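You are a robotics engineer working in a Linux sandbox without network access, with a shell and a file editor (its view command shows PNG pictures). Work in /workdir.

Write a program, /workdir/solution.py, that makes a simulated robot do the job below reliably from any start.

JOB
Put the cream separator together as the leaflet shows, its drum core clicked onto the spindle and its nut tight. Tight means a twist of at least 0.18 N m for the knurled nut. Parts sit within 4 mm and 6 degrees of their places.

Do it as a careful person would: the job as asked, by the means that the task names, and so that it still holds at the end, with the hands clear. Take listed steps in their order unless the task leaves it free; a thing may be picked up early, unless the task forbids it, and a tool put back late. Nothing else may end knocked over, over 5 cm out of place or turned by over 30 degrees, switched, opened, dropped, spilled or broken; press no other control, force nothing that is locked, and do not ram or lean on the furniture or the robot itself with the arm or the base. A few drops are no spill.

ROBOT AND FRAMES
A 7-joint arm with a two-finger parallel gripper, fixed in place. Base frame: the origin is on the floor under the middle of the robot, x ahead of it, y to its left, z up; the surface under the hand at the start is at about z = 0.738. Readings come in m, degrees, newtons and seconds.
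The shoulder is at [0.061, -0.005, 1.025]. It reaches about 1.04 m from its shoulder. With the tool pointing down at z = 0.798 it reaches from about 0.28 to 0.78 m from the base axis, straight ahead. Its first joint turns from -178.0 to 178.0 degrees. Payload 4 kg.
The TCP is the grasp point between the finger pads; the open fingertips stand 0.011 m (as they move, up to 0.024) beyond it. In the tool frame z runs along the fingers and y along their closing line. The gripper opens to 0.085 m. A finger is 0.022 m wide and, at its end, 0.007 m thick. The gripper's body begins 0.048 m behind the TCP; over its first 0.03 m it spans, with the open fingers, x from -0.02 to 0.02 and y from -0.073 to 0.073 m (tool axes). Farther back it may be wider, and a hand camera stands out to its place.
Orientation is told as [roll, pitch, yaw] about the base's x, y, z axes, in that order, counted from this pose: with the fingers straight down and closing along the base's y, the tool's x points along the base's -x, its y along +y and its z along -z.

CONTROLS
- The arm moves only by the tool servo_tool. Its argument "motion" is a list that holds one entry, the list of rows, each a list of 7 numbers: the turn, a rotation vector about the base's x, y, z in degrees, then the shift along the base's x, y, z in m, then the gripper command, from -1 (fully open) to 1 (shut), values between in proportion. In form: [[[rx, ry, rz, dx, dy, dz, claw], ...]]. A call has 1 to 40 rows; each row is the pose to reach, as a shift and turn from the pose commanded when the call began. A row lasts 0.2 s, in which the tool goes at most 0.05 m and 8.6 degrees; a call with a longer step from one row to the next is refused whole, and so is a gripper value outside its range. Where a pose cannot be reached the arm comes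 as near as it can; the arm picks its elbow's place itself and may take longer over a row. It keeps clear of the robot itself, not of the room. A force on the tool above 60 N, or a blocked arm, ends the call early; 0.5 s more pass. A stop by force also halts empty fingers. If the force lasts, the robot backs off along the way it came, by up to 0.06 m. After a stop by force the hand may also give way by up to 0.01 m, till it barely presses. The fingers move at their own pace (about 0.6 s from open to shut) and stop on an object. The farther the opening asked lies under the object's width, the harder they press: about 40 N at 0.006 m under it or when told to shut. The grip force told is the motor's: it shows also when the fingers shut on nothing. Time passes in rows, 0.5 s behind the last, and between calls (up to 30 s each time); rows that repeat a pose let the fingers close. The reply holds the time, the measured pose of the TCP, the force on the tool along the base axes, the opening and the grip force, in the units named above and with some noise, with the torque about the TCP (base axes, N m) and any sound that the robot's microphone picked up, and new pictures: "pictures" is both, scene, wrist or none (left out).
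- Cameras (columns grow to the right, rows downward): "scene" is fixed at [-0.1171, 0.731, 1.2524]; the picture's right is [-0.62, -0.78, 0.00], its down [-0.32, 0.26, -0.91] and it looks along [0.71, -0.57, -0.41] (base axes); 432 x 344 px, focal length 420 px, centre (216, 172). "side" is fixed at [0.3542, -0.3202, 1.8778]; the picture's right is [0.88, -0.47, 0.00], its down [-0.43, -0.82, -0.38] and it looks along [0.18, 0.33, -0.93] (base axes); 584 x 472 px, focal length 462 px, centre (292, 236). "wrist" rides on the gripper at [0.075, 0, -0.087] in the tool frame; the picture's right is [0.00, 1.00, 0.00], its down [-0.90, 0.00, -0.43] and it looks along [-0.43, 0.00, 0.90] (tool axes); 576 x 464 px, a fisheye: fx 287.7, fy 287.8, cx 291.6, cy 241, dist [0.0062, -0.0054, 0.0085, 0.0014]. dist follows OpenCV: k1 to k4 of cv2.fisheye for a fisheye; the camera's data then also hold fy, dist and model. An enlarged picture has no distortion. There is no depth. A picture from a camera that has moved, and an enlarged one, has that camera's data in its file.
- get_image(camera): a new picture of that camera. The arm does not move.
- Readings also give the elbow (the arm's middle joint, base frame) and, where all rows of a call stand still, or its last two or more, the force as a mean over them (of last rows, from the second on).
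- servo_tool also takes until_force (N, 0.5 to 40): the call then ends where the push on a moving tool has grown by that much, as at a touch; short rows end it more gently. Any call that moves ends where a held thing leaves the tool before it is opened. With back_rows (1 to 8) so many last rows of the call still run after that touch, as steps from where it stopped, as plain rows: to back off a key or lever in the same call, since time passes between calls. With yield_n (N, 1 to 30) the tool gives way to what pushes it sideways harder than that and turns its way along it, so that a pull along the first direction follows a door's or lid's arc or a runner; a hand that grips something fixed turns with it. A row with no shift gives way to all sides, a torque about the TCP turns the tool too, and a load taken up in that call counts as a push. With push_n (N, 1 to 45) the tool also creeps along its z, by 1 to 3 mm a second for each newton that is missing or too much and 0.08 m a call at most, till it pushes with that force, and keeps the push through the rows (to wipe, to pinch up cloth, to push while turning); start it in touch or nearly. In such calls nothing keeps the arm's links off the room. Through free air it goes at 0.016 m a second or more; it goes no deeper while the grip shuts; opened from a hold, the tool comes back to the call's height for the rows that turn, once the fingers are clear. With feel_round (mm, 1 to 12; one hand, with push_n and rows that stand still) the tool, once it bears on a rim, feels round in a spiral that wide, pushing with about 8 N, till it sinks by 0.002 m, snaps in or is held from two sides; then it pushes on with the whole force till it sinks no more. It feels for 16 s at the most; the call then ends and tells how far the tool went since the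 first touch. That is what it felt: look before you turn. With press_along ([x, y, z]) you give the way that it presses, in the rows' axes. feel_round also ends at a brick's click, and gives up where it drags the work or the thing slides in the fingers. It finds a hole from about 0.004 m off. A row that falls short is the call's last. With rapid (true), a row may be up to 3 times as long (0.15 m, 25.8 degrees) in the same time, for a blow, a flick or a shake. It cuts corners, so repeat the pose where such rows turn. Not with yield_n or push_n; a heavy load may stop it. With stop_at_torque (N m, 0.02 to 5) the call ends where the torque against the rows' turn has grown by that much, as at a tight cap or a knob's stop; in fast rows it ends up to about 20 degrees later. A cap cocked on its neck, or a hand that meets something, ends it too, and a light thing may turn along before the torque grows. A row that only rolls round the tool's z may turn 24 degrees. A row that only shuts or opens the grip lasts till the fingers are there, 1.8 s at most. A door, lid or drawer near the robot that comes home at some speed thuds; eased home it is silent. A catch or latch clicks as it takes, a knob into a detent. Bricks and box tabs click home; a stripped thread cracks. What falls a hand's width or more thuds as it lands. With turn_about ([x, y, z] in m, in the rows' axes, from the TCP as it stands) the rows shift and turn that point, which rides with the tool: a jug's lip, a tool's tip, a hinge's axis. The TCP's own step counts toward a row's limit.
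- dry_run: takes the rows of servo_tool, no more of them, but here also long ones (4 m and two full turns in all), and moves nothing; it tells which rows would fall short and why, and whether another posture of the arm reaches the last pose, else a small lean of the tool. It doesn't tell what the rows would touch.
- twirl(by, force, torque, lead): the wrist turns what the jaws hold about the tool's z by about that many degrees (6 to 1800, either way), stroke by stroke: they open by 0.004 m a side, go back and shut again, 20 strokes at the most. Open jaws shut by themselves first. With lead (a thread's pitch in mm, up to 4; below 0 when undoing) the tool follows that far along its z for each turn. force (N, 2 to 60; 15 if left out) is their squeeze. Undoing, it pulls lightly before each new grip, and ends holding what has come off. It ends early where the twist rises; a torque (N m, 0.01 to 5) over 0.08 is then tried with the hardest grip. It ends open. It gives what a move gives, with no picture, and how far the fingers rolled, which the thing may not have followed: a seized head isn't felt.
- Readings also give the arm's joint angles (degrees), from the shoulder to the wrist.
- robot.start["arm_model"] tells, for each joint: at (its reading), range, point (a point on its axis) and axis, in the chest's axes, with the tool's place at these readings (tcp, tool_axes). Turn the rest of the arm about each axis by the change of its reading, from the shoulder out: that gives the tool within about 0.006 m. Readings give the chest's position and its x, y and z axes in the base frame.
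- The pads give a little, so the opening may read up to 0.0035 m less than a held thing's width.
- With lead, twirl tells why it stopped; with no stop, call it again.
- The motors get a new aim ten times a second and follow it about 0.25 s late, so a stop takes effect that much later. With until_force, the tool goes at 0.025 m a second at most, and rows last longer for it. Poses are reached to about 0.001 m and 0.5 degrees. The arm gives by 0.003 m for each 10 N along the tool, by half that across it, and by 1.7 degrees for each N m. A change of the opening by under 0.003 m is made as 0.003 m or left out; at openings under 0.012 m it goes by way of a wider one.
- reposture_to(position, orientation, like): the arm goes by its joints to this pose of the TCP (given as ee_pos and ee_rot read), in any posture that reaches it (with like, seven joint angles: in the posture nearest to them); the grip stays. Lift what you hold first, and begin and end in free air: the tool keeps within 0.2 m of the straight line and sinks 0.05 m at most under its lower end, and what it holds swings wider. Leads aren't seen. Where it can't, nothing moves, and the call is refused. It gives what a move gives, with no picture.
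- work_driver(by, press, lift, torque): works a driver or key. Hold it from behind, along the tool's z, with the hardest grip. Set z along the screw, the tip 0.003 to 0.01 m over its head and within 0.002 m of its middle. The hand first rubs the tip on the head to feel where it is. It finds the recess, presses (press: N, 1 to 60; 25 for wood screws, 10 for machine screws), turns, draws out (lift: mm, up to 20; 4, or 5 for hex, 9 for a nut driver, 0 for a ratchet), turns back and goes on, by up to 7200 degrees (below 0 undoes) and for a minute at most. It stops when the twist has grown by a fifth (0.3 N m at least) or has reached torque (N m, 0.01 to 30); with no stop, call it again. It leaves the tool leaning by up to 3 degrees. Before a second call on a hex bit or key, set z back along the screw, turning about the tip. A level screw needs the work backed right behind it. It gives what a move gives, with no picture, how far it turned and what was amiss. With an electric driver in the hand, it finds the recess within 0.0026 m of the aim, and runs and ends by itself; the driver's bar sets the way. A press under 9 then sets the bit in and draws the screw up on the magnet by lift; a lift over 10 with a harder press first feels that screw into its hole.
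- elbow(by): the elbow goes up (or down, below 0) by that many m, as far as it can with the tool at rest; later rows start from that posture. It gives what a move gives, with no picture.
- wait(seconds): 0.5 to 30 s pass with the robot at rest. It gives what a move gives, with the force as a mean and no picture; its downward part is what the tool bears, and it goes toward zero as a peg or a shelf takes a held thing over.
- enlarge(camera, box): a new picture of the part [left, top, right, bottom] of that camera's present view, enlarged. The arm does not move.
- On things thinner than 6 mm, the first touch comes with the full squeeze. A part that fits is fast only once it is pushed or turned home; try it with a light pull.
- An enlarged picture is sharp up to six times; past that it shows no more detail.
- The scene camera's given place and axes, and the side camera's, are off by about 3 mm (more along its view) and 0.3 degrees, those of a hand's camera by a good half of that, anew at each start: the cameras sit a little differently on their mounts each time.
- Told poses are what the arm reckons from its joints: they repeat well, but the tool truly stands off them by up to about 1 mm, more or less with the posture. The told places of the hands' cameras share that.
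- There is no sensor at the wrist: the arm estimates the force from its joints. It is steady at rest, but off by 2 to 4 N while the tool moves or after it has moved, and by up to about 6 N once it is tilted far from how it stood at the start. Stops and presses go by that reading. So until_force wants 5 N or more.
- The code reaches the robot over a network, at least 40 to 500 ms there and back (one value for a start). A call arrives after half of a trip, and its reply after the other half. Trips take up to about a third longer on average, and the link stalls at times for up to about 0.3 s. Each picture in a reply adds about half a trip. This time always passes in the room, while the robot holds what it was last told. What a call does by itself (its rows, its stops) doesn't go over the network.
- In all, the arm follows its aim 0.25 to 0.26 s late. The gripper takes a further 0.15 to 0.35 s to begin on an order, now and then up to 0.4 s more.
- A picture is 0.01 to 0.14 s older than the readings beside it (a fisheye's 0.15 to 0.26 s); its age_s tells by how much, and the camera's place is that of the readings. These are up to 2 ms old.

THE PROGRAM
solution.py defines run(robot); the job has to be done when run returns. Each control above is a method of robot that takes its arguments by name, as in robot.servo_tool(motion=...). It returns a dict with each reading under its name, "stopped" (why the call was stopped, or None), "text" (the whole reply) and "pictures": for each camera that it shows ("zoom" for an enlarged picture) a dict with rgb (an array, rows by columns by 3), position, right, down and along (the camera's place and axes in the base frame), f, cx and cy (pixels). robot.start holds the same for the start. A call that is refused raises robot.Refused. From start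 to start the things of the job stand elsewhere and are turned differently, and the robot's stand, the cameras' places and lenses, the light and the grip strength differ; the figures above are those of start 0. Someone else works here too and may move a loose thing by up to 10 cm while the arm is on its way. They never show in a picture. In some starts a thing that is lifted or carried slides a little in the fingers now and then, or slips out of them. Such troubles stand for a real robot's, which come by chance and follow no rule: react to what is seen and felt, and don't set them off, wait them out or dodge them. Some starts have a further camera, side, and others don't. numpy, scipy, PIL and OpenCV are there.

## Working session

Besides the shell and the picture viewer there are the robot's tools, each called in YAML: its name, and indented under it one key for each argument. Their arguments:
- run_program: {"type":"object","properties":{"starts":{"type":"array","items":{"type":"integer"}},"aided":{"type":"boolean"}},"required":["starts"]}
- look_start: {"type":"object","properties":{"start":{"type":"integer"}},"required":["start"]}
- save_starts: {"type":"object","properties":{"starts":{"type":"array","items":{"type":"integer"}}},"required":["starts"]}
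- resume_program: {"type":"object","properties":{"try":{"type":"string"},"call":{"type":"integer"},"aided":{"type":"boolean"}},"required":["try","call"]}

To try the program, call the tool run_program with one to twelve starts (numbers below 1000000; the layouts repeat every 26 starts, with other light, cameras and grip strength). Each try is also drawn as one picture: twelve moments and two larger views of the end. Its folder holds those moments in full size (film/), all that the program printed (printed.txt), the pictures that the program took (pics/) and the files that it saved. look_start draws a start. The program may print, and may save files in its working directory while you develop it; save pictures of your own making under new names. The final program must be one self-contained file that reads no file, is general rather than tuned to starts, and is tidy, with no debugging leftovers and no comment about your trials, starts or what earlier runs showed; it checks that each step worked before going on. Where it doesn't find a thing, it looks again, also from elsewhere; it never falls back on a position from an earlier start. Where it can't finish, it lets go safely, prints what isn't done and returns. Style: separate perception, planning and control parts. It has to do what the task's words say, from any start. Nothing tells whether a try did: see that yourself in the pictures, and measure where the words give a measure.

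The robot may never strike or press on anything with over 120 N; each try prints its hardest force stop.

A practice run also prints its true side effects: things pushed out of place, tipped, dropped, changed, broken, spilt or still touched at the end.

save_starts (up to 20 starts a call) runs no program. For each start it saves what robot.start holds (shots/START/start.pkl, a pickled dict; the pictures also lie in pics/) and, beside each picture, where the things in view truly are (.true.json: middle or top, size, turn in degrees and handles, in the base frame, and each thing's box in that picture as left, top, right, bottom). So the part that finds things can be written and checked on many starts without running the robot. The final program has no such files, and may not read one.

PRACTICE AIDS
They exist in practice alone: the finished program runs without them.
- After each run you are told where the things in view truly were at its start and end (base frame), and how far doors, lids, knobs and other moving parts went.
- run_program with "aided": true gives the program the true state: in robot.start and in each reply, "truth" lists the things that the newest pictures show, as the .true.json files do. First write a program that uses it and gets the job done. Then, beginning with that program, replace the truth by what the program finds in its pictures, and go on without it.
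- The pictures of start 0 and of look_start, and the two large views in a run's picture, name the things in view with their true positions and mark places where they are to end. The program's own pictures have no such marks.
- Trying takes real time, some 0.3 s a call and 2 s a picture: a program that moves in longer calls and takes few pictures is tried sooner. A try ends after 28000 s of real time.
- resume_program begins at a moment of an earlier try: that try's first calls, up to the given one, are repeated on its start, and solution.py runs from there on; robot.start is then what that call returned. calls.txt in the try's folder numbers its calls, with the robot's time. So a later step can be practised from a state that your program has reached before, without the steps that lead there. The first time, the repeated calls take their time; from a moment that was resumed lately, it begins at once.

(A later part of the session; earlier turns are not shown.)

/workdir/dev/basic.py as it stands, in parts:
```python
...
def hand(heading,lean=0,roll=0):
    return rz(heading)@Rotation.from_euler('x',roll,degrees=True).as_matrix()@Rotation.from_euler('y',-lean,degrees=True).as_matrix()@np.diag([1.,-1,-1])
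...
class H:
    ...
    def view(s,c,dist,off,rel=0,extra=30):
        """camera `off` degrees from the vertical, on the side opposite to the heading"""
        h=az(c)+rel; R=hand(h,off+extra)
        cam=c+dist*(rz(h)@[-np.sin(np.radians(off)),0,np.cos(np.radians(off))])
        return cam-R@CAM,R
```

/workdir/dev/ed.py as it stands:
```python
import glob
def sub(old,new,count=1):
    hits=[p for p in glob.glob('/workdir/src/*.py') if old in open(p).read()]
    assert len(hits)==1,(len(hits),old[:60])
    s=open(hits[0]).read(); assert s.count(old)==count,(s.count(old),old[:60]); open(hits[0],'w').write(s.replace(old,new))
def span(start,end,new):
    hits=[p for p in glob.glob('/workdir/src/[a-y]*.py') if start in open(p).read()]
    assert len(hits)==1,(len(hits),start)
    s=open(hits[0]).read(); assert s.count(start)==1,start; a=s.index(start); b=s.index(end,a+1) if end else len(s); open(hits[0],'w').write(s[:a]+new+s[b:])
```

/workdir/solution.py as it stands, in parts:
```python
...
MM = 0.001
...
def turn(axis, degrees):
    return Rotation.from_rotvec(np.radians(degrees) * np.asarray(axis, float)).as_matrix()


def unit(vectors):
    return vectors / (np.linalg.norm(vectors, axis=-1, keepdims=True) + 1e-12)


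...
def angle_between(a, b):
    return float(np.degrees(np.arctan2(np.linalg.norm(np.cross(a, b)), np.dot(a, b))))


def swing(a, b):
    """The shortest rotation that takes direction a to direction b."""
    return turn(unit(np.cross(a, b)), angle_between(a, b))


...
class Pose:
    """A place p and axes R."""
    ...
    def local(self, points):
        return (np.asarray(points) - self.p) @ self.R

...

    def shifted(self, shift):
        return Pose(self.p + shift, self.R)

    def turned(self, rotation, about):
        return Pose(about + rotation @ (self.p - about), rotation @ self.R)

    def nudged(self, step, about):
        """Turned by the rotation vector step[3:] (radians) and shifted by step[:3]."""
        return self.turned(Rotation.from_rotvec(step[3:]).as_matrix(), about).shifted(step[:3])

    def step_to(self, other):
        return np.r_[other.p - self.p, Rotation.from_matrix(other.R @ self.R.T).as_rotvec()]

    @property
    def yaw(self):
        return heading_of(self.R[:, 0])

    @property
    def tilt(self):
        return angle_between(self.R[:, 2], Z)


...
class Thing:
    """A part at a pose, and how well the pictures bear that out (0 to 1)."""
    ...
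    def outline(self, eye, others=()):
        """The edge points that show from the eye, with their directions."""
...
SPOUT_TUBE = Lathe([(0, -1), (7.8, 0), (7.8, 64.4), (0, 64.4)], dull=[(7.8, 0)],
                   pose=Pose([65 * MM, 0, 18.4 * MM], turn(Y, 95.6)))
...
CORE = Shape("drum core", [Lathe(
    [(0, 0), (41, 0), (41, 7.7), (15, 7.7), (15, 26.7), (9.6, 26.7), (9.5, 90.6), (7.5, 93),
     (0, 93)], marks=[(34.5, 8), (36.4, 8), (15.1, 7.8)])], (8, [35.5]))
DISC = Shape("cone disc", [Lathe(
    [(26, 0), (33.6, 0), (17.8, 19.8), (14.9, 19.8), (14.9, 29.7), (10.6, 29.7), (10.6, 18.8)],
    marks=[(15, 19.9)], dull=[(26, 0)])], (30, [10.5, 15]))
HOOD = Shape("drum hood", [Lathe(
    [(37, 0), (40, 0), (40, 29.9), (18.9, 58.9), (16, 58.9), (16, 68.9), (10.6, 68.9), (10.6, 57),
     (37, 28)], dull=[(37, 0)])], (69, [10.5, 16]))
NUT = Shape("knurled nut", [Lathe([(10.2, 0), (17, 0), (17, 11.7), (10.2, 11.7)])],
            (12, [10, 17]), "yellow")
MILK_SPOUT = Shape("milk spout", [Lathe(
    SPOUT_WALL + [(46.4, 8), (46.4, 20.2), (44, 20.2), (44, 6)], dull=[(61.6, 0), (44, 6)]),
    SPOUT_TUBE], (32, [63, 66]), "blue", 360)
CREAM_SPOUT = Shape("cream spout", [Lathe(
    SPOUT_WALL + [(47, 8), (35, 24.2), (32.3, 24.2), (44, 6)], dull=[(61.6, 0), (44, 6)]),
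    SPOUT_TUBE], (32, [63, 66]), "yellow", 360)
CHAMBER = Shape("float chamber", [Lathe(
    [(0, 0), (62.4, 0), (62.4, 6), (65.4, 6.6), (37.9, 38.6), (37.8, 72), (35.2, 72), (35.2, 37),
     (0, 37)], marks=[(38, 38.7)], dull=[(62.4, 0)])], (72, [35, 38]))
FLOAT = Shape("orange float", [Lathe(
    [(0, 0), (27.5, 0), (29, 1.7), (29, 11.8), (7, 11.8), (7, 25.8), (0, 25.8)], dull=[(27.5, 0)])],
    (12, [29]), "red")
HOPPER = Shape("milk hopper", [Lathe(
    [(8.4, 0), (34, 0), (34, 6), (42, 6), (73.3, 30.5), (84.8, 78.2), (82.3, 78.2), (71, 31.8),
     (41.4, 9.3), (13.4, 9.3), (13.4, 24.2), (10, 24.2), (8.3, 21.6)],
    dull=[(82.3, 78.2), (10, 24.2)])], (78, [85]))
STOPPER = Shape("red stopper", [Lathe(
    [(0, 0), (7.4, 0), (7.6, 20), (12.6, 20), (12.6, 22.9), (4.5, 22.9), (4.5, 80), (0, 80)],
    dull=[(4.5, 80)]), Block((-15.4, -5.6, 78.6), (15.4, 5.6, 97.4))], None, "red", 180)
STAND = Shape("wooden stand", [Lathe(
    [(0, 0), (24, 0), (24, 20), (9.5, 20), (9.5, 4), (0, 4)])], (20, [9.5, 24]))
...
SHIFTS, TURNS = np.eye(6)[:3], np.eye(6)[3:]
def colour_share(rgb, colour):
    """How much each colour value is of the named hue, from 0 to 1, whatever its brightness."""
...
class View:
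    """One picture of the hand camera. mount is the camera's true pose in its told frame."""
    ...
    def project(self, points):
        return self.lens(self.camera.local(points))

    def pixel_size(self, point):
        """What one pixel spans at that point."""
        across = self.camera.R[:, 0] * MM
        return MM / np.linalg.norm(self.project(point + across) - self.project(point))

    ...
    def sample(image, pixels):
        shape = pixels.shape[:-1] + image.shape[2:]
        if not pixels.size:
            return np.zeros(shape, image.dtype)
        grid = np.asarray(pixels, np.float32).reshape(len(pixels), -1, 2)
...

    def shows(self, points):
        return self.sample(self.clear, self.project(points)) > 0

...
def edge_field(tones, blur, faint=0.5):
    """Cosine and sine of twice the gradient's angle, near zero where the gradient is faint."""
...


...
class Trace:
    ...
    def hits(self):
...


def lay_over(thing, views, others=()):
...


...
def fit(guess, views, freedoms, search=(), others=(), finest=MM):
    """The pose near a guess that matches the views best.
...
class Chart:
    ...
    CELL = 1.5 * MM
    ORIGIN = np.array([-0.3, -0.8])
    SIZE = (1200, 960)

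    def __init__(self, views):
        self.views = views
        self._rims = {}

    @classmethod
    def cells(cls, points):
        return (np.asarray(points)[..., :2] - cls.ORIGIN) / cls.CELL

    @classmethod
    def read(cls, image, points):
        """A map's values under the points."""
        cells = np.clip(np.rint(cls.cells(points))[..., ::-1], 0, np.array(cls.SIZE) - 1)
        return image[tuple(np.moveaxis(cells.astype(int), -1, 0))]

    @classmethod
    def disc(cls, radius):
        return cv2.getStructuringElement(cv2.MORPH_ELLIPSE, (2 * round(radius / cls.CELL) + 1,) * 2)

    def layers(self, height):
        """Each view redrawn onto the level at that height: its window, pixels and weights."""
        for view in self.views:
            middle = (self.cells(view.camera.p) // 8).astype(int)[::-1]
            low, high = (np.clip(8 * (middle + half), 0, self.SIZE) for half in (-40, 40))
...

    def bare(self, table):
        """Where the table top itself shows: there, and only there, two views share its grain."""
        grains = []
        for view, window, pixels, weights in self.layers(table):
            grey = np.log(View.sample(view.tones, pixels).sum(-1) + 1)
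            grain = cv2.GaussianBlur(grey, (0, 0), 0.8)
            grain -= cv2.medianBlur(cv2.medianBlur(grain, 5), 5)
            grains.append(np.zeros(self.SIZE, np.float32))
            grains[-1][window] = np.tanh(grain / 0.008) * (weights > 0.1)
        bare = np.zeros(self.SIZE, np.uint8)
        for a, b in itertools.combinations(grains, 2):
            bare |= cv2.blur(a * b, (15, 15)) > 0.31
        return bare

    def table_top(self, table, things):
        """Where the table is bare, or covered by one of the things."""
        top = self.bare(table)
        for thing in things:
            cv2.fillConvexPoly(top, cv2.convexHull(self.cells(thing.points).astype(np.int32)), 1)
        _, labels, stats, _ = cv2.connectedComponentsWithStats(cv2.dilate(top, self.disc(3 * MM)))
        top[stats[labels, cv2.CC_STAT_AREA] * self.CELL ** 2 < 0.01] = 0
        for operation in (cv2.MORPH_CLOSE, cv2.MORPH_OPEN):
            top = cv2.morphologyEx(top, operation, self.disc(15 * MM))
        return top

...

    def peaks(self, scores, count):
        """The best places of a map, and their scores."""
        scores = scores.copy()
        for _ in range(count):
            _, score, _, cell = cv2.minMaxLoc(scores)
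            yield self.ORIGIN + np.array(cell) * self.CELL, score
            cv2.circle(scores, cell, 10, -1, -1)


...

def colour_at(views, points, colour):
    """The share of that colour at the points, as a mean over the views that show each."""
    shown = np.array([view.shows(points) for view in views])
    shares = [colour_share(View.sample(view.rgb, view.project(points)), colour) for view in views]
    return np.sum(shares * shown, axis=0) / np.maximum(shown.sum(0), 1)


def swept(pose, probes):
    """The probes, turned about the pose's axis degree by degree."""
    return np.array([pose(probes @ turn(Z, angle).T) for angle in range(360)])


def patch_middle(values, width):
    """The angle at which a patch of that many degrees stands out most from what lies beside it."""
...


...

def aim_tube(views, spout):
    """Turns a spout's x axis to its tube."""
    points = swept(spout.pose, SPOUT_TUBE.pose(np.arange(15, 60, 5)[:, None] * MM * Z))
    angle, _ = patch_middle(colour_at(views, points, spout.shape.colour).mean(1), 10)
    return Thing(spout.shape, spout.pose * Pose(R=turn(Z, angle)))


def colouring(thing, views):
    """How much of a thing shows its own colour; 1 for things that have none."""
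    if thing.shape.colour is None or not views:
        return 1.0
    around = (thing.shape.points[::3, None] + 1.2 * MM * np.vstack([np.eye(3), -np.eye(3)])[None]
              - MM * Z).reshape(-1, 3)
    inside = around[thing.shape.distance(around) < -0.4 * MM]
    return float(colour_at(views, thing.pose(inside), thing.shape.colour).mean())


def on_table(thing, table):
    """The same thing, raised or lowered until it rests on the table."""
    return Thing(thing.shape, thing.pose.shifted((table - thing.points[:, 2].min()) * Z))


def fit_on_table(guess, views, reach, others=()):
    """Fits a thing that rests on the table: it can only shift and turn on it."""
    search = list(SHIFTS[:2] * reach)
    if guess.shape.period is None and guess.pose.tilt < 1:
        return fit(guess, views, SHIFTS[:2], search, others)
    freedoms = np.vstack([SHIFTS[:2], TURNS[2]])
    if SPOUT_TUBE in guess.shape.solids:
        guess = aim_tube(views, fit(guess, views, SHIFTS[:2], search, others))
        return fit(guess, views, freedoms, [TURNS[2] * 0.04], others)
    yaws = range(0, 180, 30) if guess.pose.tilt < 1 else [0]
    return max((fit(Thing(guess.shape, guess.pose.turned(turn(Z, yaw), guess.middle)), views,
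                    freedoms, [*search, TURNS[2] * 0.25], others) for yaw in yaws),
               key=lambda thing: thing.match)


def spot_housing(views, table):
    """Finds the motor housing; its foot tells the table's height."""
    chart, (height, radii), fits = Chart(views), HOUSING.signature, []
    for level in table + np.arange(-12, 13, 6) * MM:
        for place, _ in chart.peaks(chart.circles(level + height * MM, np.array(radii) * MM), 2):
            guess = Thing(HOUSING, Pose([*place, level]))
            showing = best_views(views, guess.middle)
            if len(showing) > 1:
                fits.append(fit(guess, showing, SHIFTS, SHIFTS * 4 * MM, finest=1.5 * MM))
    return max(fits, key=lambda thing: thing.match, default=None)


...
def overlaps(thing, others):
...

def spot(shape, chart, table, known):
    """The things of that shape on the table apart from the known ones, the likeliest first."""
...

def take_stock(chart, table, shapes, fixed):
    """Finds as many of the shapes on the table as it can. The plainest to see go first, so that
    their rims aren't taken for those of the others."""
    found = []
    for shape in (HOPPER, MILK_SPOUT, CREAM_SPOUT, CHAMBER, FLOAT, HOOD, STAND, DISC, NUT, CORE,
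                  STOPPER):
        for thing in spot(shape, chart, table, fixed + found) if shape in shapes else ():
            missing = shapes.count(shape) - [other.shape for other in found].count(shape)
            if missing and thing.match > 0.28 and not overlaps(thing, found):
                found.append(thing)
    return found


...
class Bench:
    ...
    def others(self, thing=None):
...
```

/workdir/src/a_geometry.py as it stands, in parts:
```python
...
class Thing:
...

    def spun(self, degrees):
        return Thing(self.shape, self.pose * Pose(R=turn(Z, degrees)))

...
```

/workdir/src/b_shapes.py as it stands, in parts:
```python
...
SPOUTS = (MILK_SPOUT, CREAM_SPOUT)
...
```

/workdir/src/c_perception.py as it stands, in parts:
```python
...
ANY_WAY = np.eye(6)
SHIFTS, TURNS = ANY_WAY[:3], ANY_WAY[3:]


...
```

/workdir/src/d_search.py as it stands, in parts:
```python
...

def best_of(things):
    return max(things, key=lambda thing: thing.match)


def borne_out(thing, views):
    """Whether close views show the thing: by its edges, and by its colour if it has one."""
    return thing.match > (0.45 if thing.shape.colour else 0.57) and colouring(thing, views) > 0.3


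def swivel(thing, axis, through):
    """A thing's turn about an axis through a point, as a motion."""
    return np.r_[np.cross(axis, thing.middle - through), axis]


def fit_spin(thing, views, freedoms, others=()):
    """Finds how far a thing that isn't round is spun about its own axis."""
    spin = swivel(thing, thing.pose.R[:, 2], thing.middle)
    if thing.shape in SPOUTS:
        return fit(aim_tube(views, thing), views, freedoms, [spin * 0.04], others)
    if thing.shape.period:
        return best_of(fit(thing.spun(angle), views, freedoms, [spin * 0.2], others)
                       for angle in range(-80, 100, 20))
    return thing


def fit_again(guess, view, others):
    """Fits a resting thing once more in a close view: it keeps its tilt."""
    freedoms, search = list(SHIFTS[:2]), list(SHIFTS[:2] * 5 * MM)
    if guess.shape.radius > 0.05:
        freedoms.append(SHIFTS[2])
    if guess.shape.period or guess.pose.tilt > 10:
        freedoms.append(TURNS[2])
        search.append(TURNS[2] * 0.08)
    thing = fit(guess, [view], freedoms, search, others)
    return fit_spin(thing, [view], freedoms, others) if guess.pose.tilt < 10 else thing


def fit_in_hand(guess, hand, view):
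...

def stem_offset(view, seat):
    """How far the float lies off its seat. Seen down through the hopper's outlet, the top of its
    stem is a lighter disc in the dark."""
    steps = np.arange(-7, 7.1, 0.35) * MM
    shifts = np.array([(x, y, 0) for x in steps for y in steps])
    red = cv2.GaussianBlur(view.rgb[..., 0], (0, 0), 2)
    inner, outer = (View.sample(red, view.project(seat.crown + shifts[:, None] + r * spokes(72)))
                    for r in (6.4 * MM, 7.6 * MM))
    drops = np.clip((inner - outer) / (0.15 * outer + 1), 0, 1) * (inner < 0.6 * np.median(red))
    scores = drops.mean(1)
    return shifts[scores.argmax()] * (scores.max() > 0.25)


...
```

View /workdir/my/t.jpg

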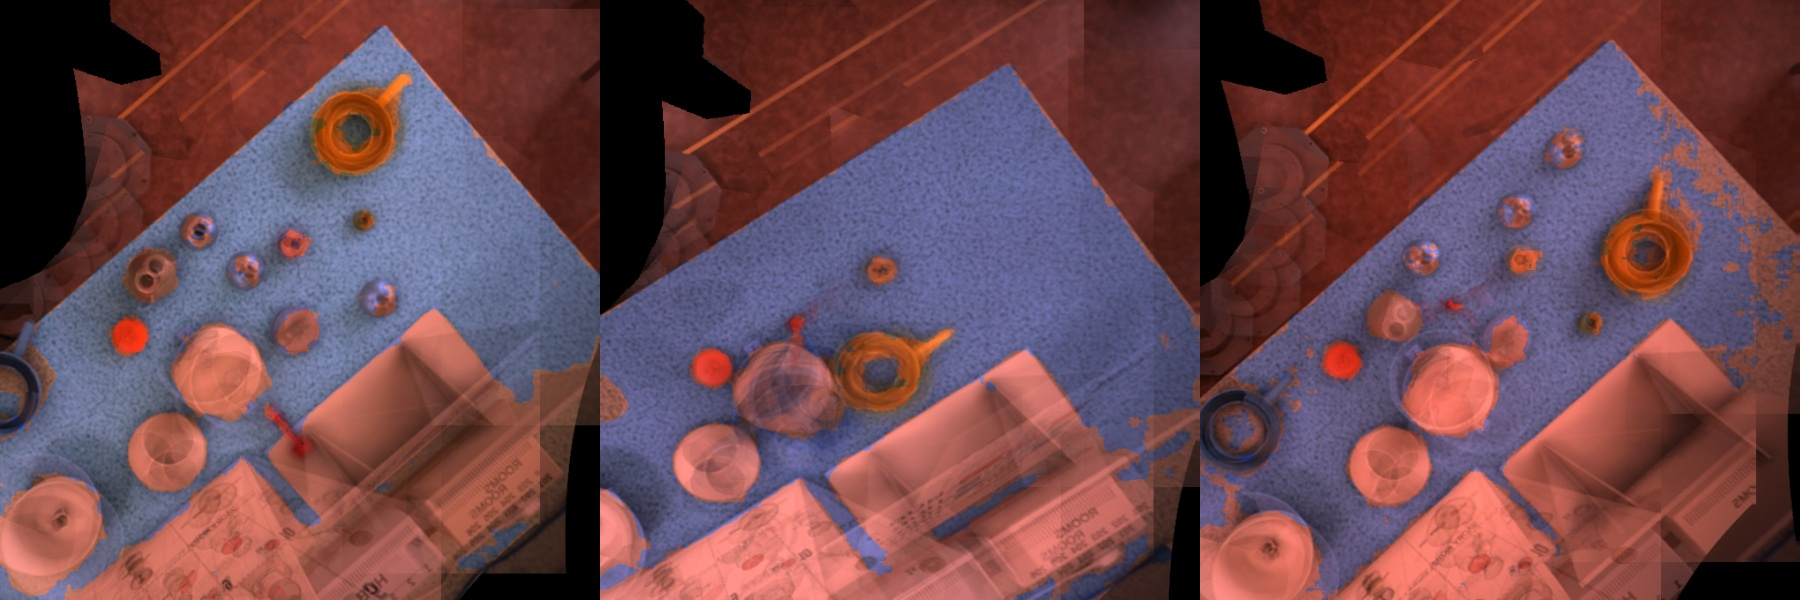

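```bash
cd /workdir && mkdir -p my/src_015 && cp runs/015_start9/solution.py my/src_015/ && cd dev && cat > _e.py <<'EOF'
from ed import *
# ---------------- perception
span('def colour_at(', 'def swept(', '''def colour_at(views, points, colour):
    """The share of that colour at the points, as a mean over the views that show each."""
    shown = np.array([view.shows(points) for view in views])
    shares = [colour_share(View.sample(view.rgb, view.project(points)), colour) for view in views]
    return np.sum(shares * shown, axis=0) / np.maximum(shown.sum(0), 1)


''')
span('def aim_tube(', 'def colouring(', '''def tube_angle(views, spout):
    """How far a spout's tube is turned from its x axis, or None if the tube doesn't show."""
    points = swept(spout.pose, SPOUT_TUBE.pose(np.arange(15, 60, 5)[:, None] * MM * Z))
    shares = colour_at(views, points, spout.shape.colour)
    beside = np.maximum(np.roll(shares, 13, axis=0), np.roll(shares, -13, axis=0))
    angle, contrast = patch_middle((shares * (1 - 0.7 * beside)).mean(1), 10)
    return angle if contrast > 0.15 else None


''')
span('def fit_on_table(', 'def spot_housing(', '''def best_of(things):
    return max(things, key=lambda thing: thing.match, default=None)


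def borne_out(thing, views):
    """Whether close views show the thing: by its edges, and by its colour if it has one."""
    return thing.match > (0.45 if thing.shape.colour else 0.57) and colouring(thing, views) > 0.3


def swivel(thing, axis, through):
    """A thing's turn about an axis through a point, as a motion."""
    return np.r_[np.cross(axis, thing.middle - through), axis]


def fit_spin(thing, views, freedoms, others=()):
    """Finds how far a thing that isn't round is spun about its own axis."""
    spin = swivel(thing, thing.pose.R[:, 2], thing.middle)
    if thing.shape is STOPPER:
        return best_of(fit(thing.spun(angle), views, [*freedoms, spin], [spin * 0.2], others)
                       for angle in range(-80, 100, 20))
    angle = tube_angle(views, thing) if thing.shape in SPOUTS else None
    if angle is None:
        return thing
    return fit(thing.spun(angle), views, [*freedoms, spin], [spin * 0.04], others)


def fit_on_table(guess, views, reach, others=()):
    """Fits a thing that rests on the table: it can only shift and turn on it."""
    search = list(LEVEL * reach)
    if guess.shape is not STOPPER:
        return fit_spin(fit(guess, views, LEVEL, search, others), views, LEVEL, others)
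    yaws = range(0, 180, 30) if guess.upright else [0]
    return best_of(fit(guess.turned(turn(Z, yaw)), views, [*LEVEL, YAW], [*search, YAW * 0.25],
                       others) for yaw in yaws)


''')
sub('return max(fits, key=lambda thing: thing.match, default=None)','return best_of(fits)')
sub('SHIFTS, TURNS = ANY_WAY[:3], ANY_WAY[3:]','SHIFTS, TURNS = ANY_WAY[:3], ANY_WAY[3:]\nLEVEL, TILTS, YAW = SHIFTS[:2], TURNS[:2], TURNS[2]')
span('def take_stock(', 'def stem_offset(', '''def is_among(thing, others):
    return any(other.shape is thing.shape and np.linalg.norm(other.middle - thing.middle) < 6 * MM
               for other in others)


def take_stock(chart, table, shapes, fixed, phantoms):
    """Finds as many of the shapes on the table as it can. The plainest to see go first, so that
    their rims aren't taken for those of the others."""
    found = []
    for shape in (HOPPER, MILK_SPOUT, CREAM_SPOUT, CHAMBER, FLOAT, HOOD, STAND, DISC, NUT, CORE,
                  STOPPER):
        for thing in spot(shape, chart, table, fixed + found) if shape in shapes else ():
            missing = shapes.count(shape) - [other.shape for other in found].count(shape)
            if missing and thing.match > 0.28:
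                found += [] if overlaps(thing, found) or is_among(thing, phantoms) else [thing]
    return found


def stencils(shape, screen, eye, cell):
    """A shape in each attitude, and a filter for its outline on a screen that faces the eye."""
    distance = np.linalg.norm(eye - screen.p)
    tilts = range(0, 91 if shape is NUT else 181, 10)
    for tilt, spin in itertools.product(tilts, (0, 60, 120) if shape is STOPPER else (0,)):
        thing = Thing(shape, screen * Pose(-shape.height / 2 * Z)).spun(spin)
        thing = thing.turned(turn(screen.R[:, 0], tilt))
        points, directions = thing.outline(eye)
        points, plane = screen.local(points), [1, 1j, 0]
        places = points @ plane * distance / (distance - points[:, 2]) / cell
        doubled = -np.exp(2j * np.angle(directions @ screen.R @ plane)) / len(points)
        half = int(np.abs(places).max()) + 2
        for angle in range(0, 360, 8):
            rotor, kernel = np.exp(1j * np.radians(angle)), np.zeros((2 * half + 1,) * 2, complex)
            cells = np.rint(places * rotor) + half * (1 + 1j)
            np.add.at(kernel, (cells.imag.astype(int), cells.real.astype(int)), doubled * rotor ** 2)
            yield thing.turned(turn(screen.R[:, 2], angle)), (kernel.real, kernel.imag)


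def spot_fallen(shape, view, place, others):
    """The likeliest thing of that shape, in any attitude, within a few cm of a place."""
    middle, eye, cell = place + 0.5 * shape.size * Z, view.camera.p, shape.size / 28
    screen = Pose(middle, swing(Z, eye - middle))
    steps = np.arange(-0.045 - shape.size, 0.045 + shape.size, cell)
    shifts = np.dstack(np.meshgrid(steps, steps)) @ screen.R[:, :2].T
    pixels, unclaimed = view.project(middle + shifts), view.clear.copy()
    for trace in itertools.chain(*(lay_over(other, [view]) for other in others)):
        for pixel in trace.pixels[trace.hits()].astype(int).tolist():
            cv2.circle(unclaimed, pixel, int(2.5 * MM / trace.pixel), 0, -1)
    tones = cv2.GaussianBlur(view.tones, (0, 0), 0.35 * cell / view.pixel_size(middle))
    field = edge_field(View.sample(tones, pixels), 0.7, 1.0)
    field *= View.sample(unclaimed, pixels)[..., None]
    found = []
    for thing, kernels in stencils(shape, screen, eye, cell):
        scores = sum(cv2.filter2D(field[..., k], -1, kernel, borderType=cv2.BORDER_CONSTANT)
                     for k, kernel in enumerate(kernels))
        _, score, _, (column, row) = cv2.minMaxLoc(scores)
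        found.append(Thing(shape, thing.pose.shifted(shifts[row, column]), score))
    fits = []
    while found and len(fits) < 6:
        guess = best_of(found)
        found = [other for other in found if np.linalg.norm(other.middle - guess.middle) > 0.012
                 or angle_between(other.pose.R[:, 2], guess.pose.R[:, 2]) > 22]
        leans = [swivel(guess, axis, guess.middle) for axis in guess.pose.R.T[:2]]
        search = [*screen.R.T @ SHIFTS * [[cell], [cell], [0.025]], *np.multiply(leans, 0.12)]
        fits.append(fit(guess, [view], [*SHIFTS, *leans], search))
        fits[-1].match *= min(1.0, 2 * colouring(fits[-1], [view]))
    return fit_spin(best_of(fits), [view], SHIFTS)


def fit_again(guess, view, others):
    """Fits a resting thing once more in a close view: it keeps its tilt."""
    freedoms, search = list(SHIFTS if guess.shape.radius > 0.05 else LEVEL), list(LEVEL * 5 * MM)
    if guess.upright:
        return fit_spin(fit(guess, [view], freedoms, search, others), [view], freedoms, others)
    return fit(guess, [view], [*freedoms, YAW], [*search, YAW * 0.08], others)


def fit_in_hand(guess, hand, view):
    """Fits a held thing. Between the pads it can slide two ways and pivot; it rolls but little."""
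    pinch, closing, axis = hand(0.016 * Z), hand.R[:, 1], guess.pose.R[:, 2]
    pivot, roll = (swivel(guess, about, pinch) for about in (closing, unit(np.cross(closing, axis))))
    along_x, along_y, along_z = hand.R.T @ SHIFTS
    freedoms = [along_x, along_z, pivot, roll] + ([] if guess.shape is STOPPER else [along_y])
    search = np.array([along_x * 4 * MM, along_z * 4 * MM, pivot * 0.06])
    thing = fit(guess, [view], freedoms, [*search, roll * 0.03], finest=0.9 * MM)
    thing = fit_spin(thing, [view], freedoms)
    if thing.match < 0.75:
        wider = fit(guess, [view], freedoms, search * [[3], [4], [7]])
        wider = fit(wider, [view], freedoms, [*search / 2, roll * 0.05], finest=0.9 * MM)
        thing = best_of([thing, fit_spin(wider, [view], freedoms)])
    return thing


def fit_freely(guess, views, others):
    """Fits a thing that may be shifted and tilted a little, and spun any way."""
    leans = np.array([swivel(guess, axis, guess.middle) for axis in guess.pose.R.T[:2]])
    freedoms, search = [*SHIFTS, *leans], SHIFTS * 5 * MM
    thing = fit_spin(fit(guess, views, freedoms, search, others), views, freedoms, others)
    if thing.match < 0.7:
        tilted = fit(guess, views, freedoms, [*search, *leans * 0.1], others)
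        thing = best_of([thing, fit_spin(tilted, views, freedoms, others)])
    return thing


''')
sub('''    def spun(self, degrees):
''','''    def turned(self, rotation):
        return Thing(self.shape, self.pose.turned(rotation, self.middle))

    def spun(self, degrees):
''')
sub('''    def shifted(self, shift):
        return Thing(''','''    @property
    def upright(self):
        return self.pose.tilt < 15

    def shifted(self, shift):
        return Thing(''')
sub('''    return Thing(thing.shape, thing.pose.shifted((table - thing.points[:, 2].min()) * Z))''','''    return thing.shifted((table - thing.points[:, 2].min()) * Z)''')
sub('''    def bare(self, table):
        """Where the table top itself shows: there, and only there, two views share its grain."""''','''    def bare(self, table):
        """Where the table top itself shows: there two views share its grain."""''')
sub('''    def table_top(self, table, things):
        """Where the table is bare, or covered by one of the things."""
        top = self.bare(table)
        for thing in things:
            cv2.fillConvexPoly(top, cv2.convexHull(self.cells(thing.points).astype(np.int32)), 1)
        _, labels, stats, _ = cv2.connectedComponentsWithStats(cv2.dilate(top, self.disc(3 * MM)))
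        top[stats[labels, cv2.CC_STAT_AREA] * self.CELL ** 2 < 0.01] = 0
        for operation in (cv2.MORPH_CLOSE, cv2.MORPH_OPEN):
            top = cv2.morphologyEx(top, operation, self.disc(15 * MM))
''','''    @classmethod
    def table_top(cls, bare, things):
        """Where the table is bare, or covered by one of the things."""
        top = bare.copy()
        for thing in things:
            cv2.fillConvexPoly(top, cv2.convexHull(cls.cells(thing.points).astype(np.int32)), 1)
        _, labels, stats, _ = cv2.connectedComponentsWithStats(cv2.dilate(top, cls.disc(3 * MM)))
        top[stats[labels, cv2.CC_STAT_AREA] * cls.CELL ** 2 < 0.01] = 0
        for operation in (cv2.MORPH_CLOSE, cv2.MORPH_OPEN):
            top = cv2.morphologyEx(top, operation, cls.disc(15 * MM))
''')
sub('''    def peaks(self, scores, count):''','''    @classmethod
    def peaks(cls, scores, count, apart=0.015):''')
sub('''            yield self.ORIGIN + np.array(cell) * self.CELL, score
            cv2.circle(scores, cell, 10, -1, -1)''','''            yield cls.ORIGIN + np.array(cell) * cls.CELL, score
            cv2.circle(scores, cell, round(apart / cls.CELL), -1, -1)''')
EOF
python3 _e.py && grep -n 'TILTS\|SHIFTS\[:2\]\|TURNS\[' ../src/*.py
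```

```text
../src/c_perception.py:7:LEVEL, TILTS, YAW = SHIFTS[:2], TURNS[:2], TURNS[2]
```

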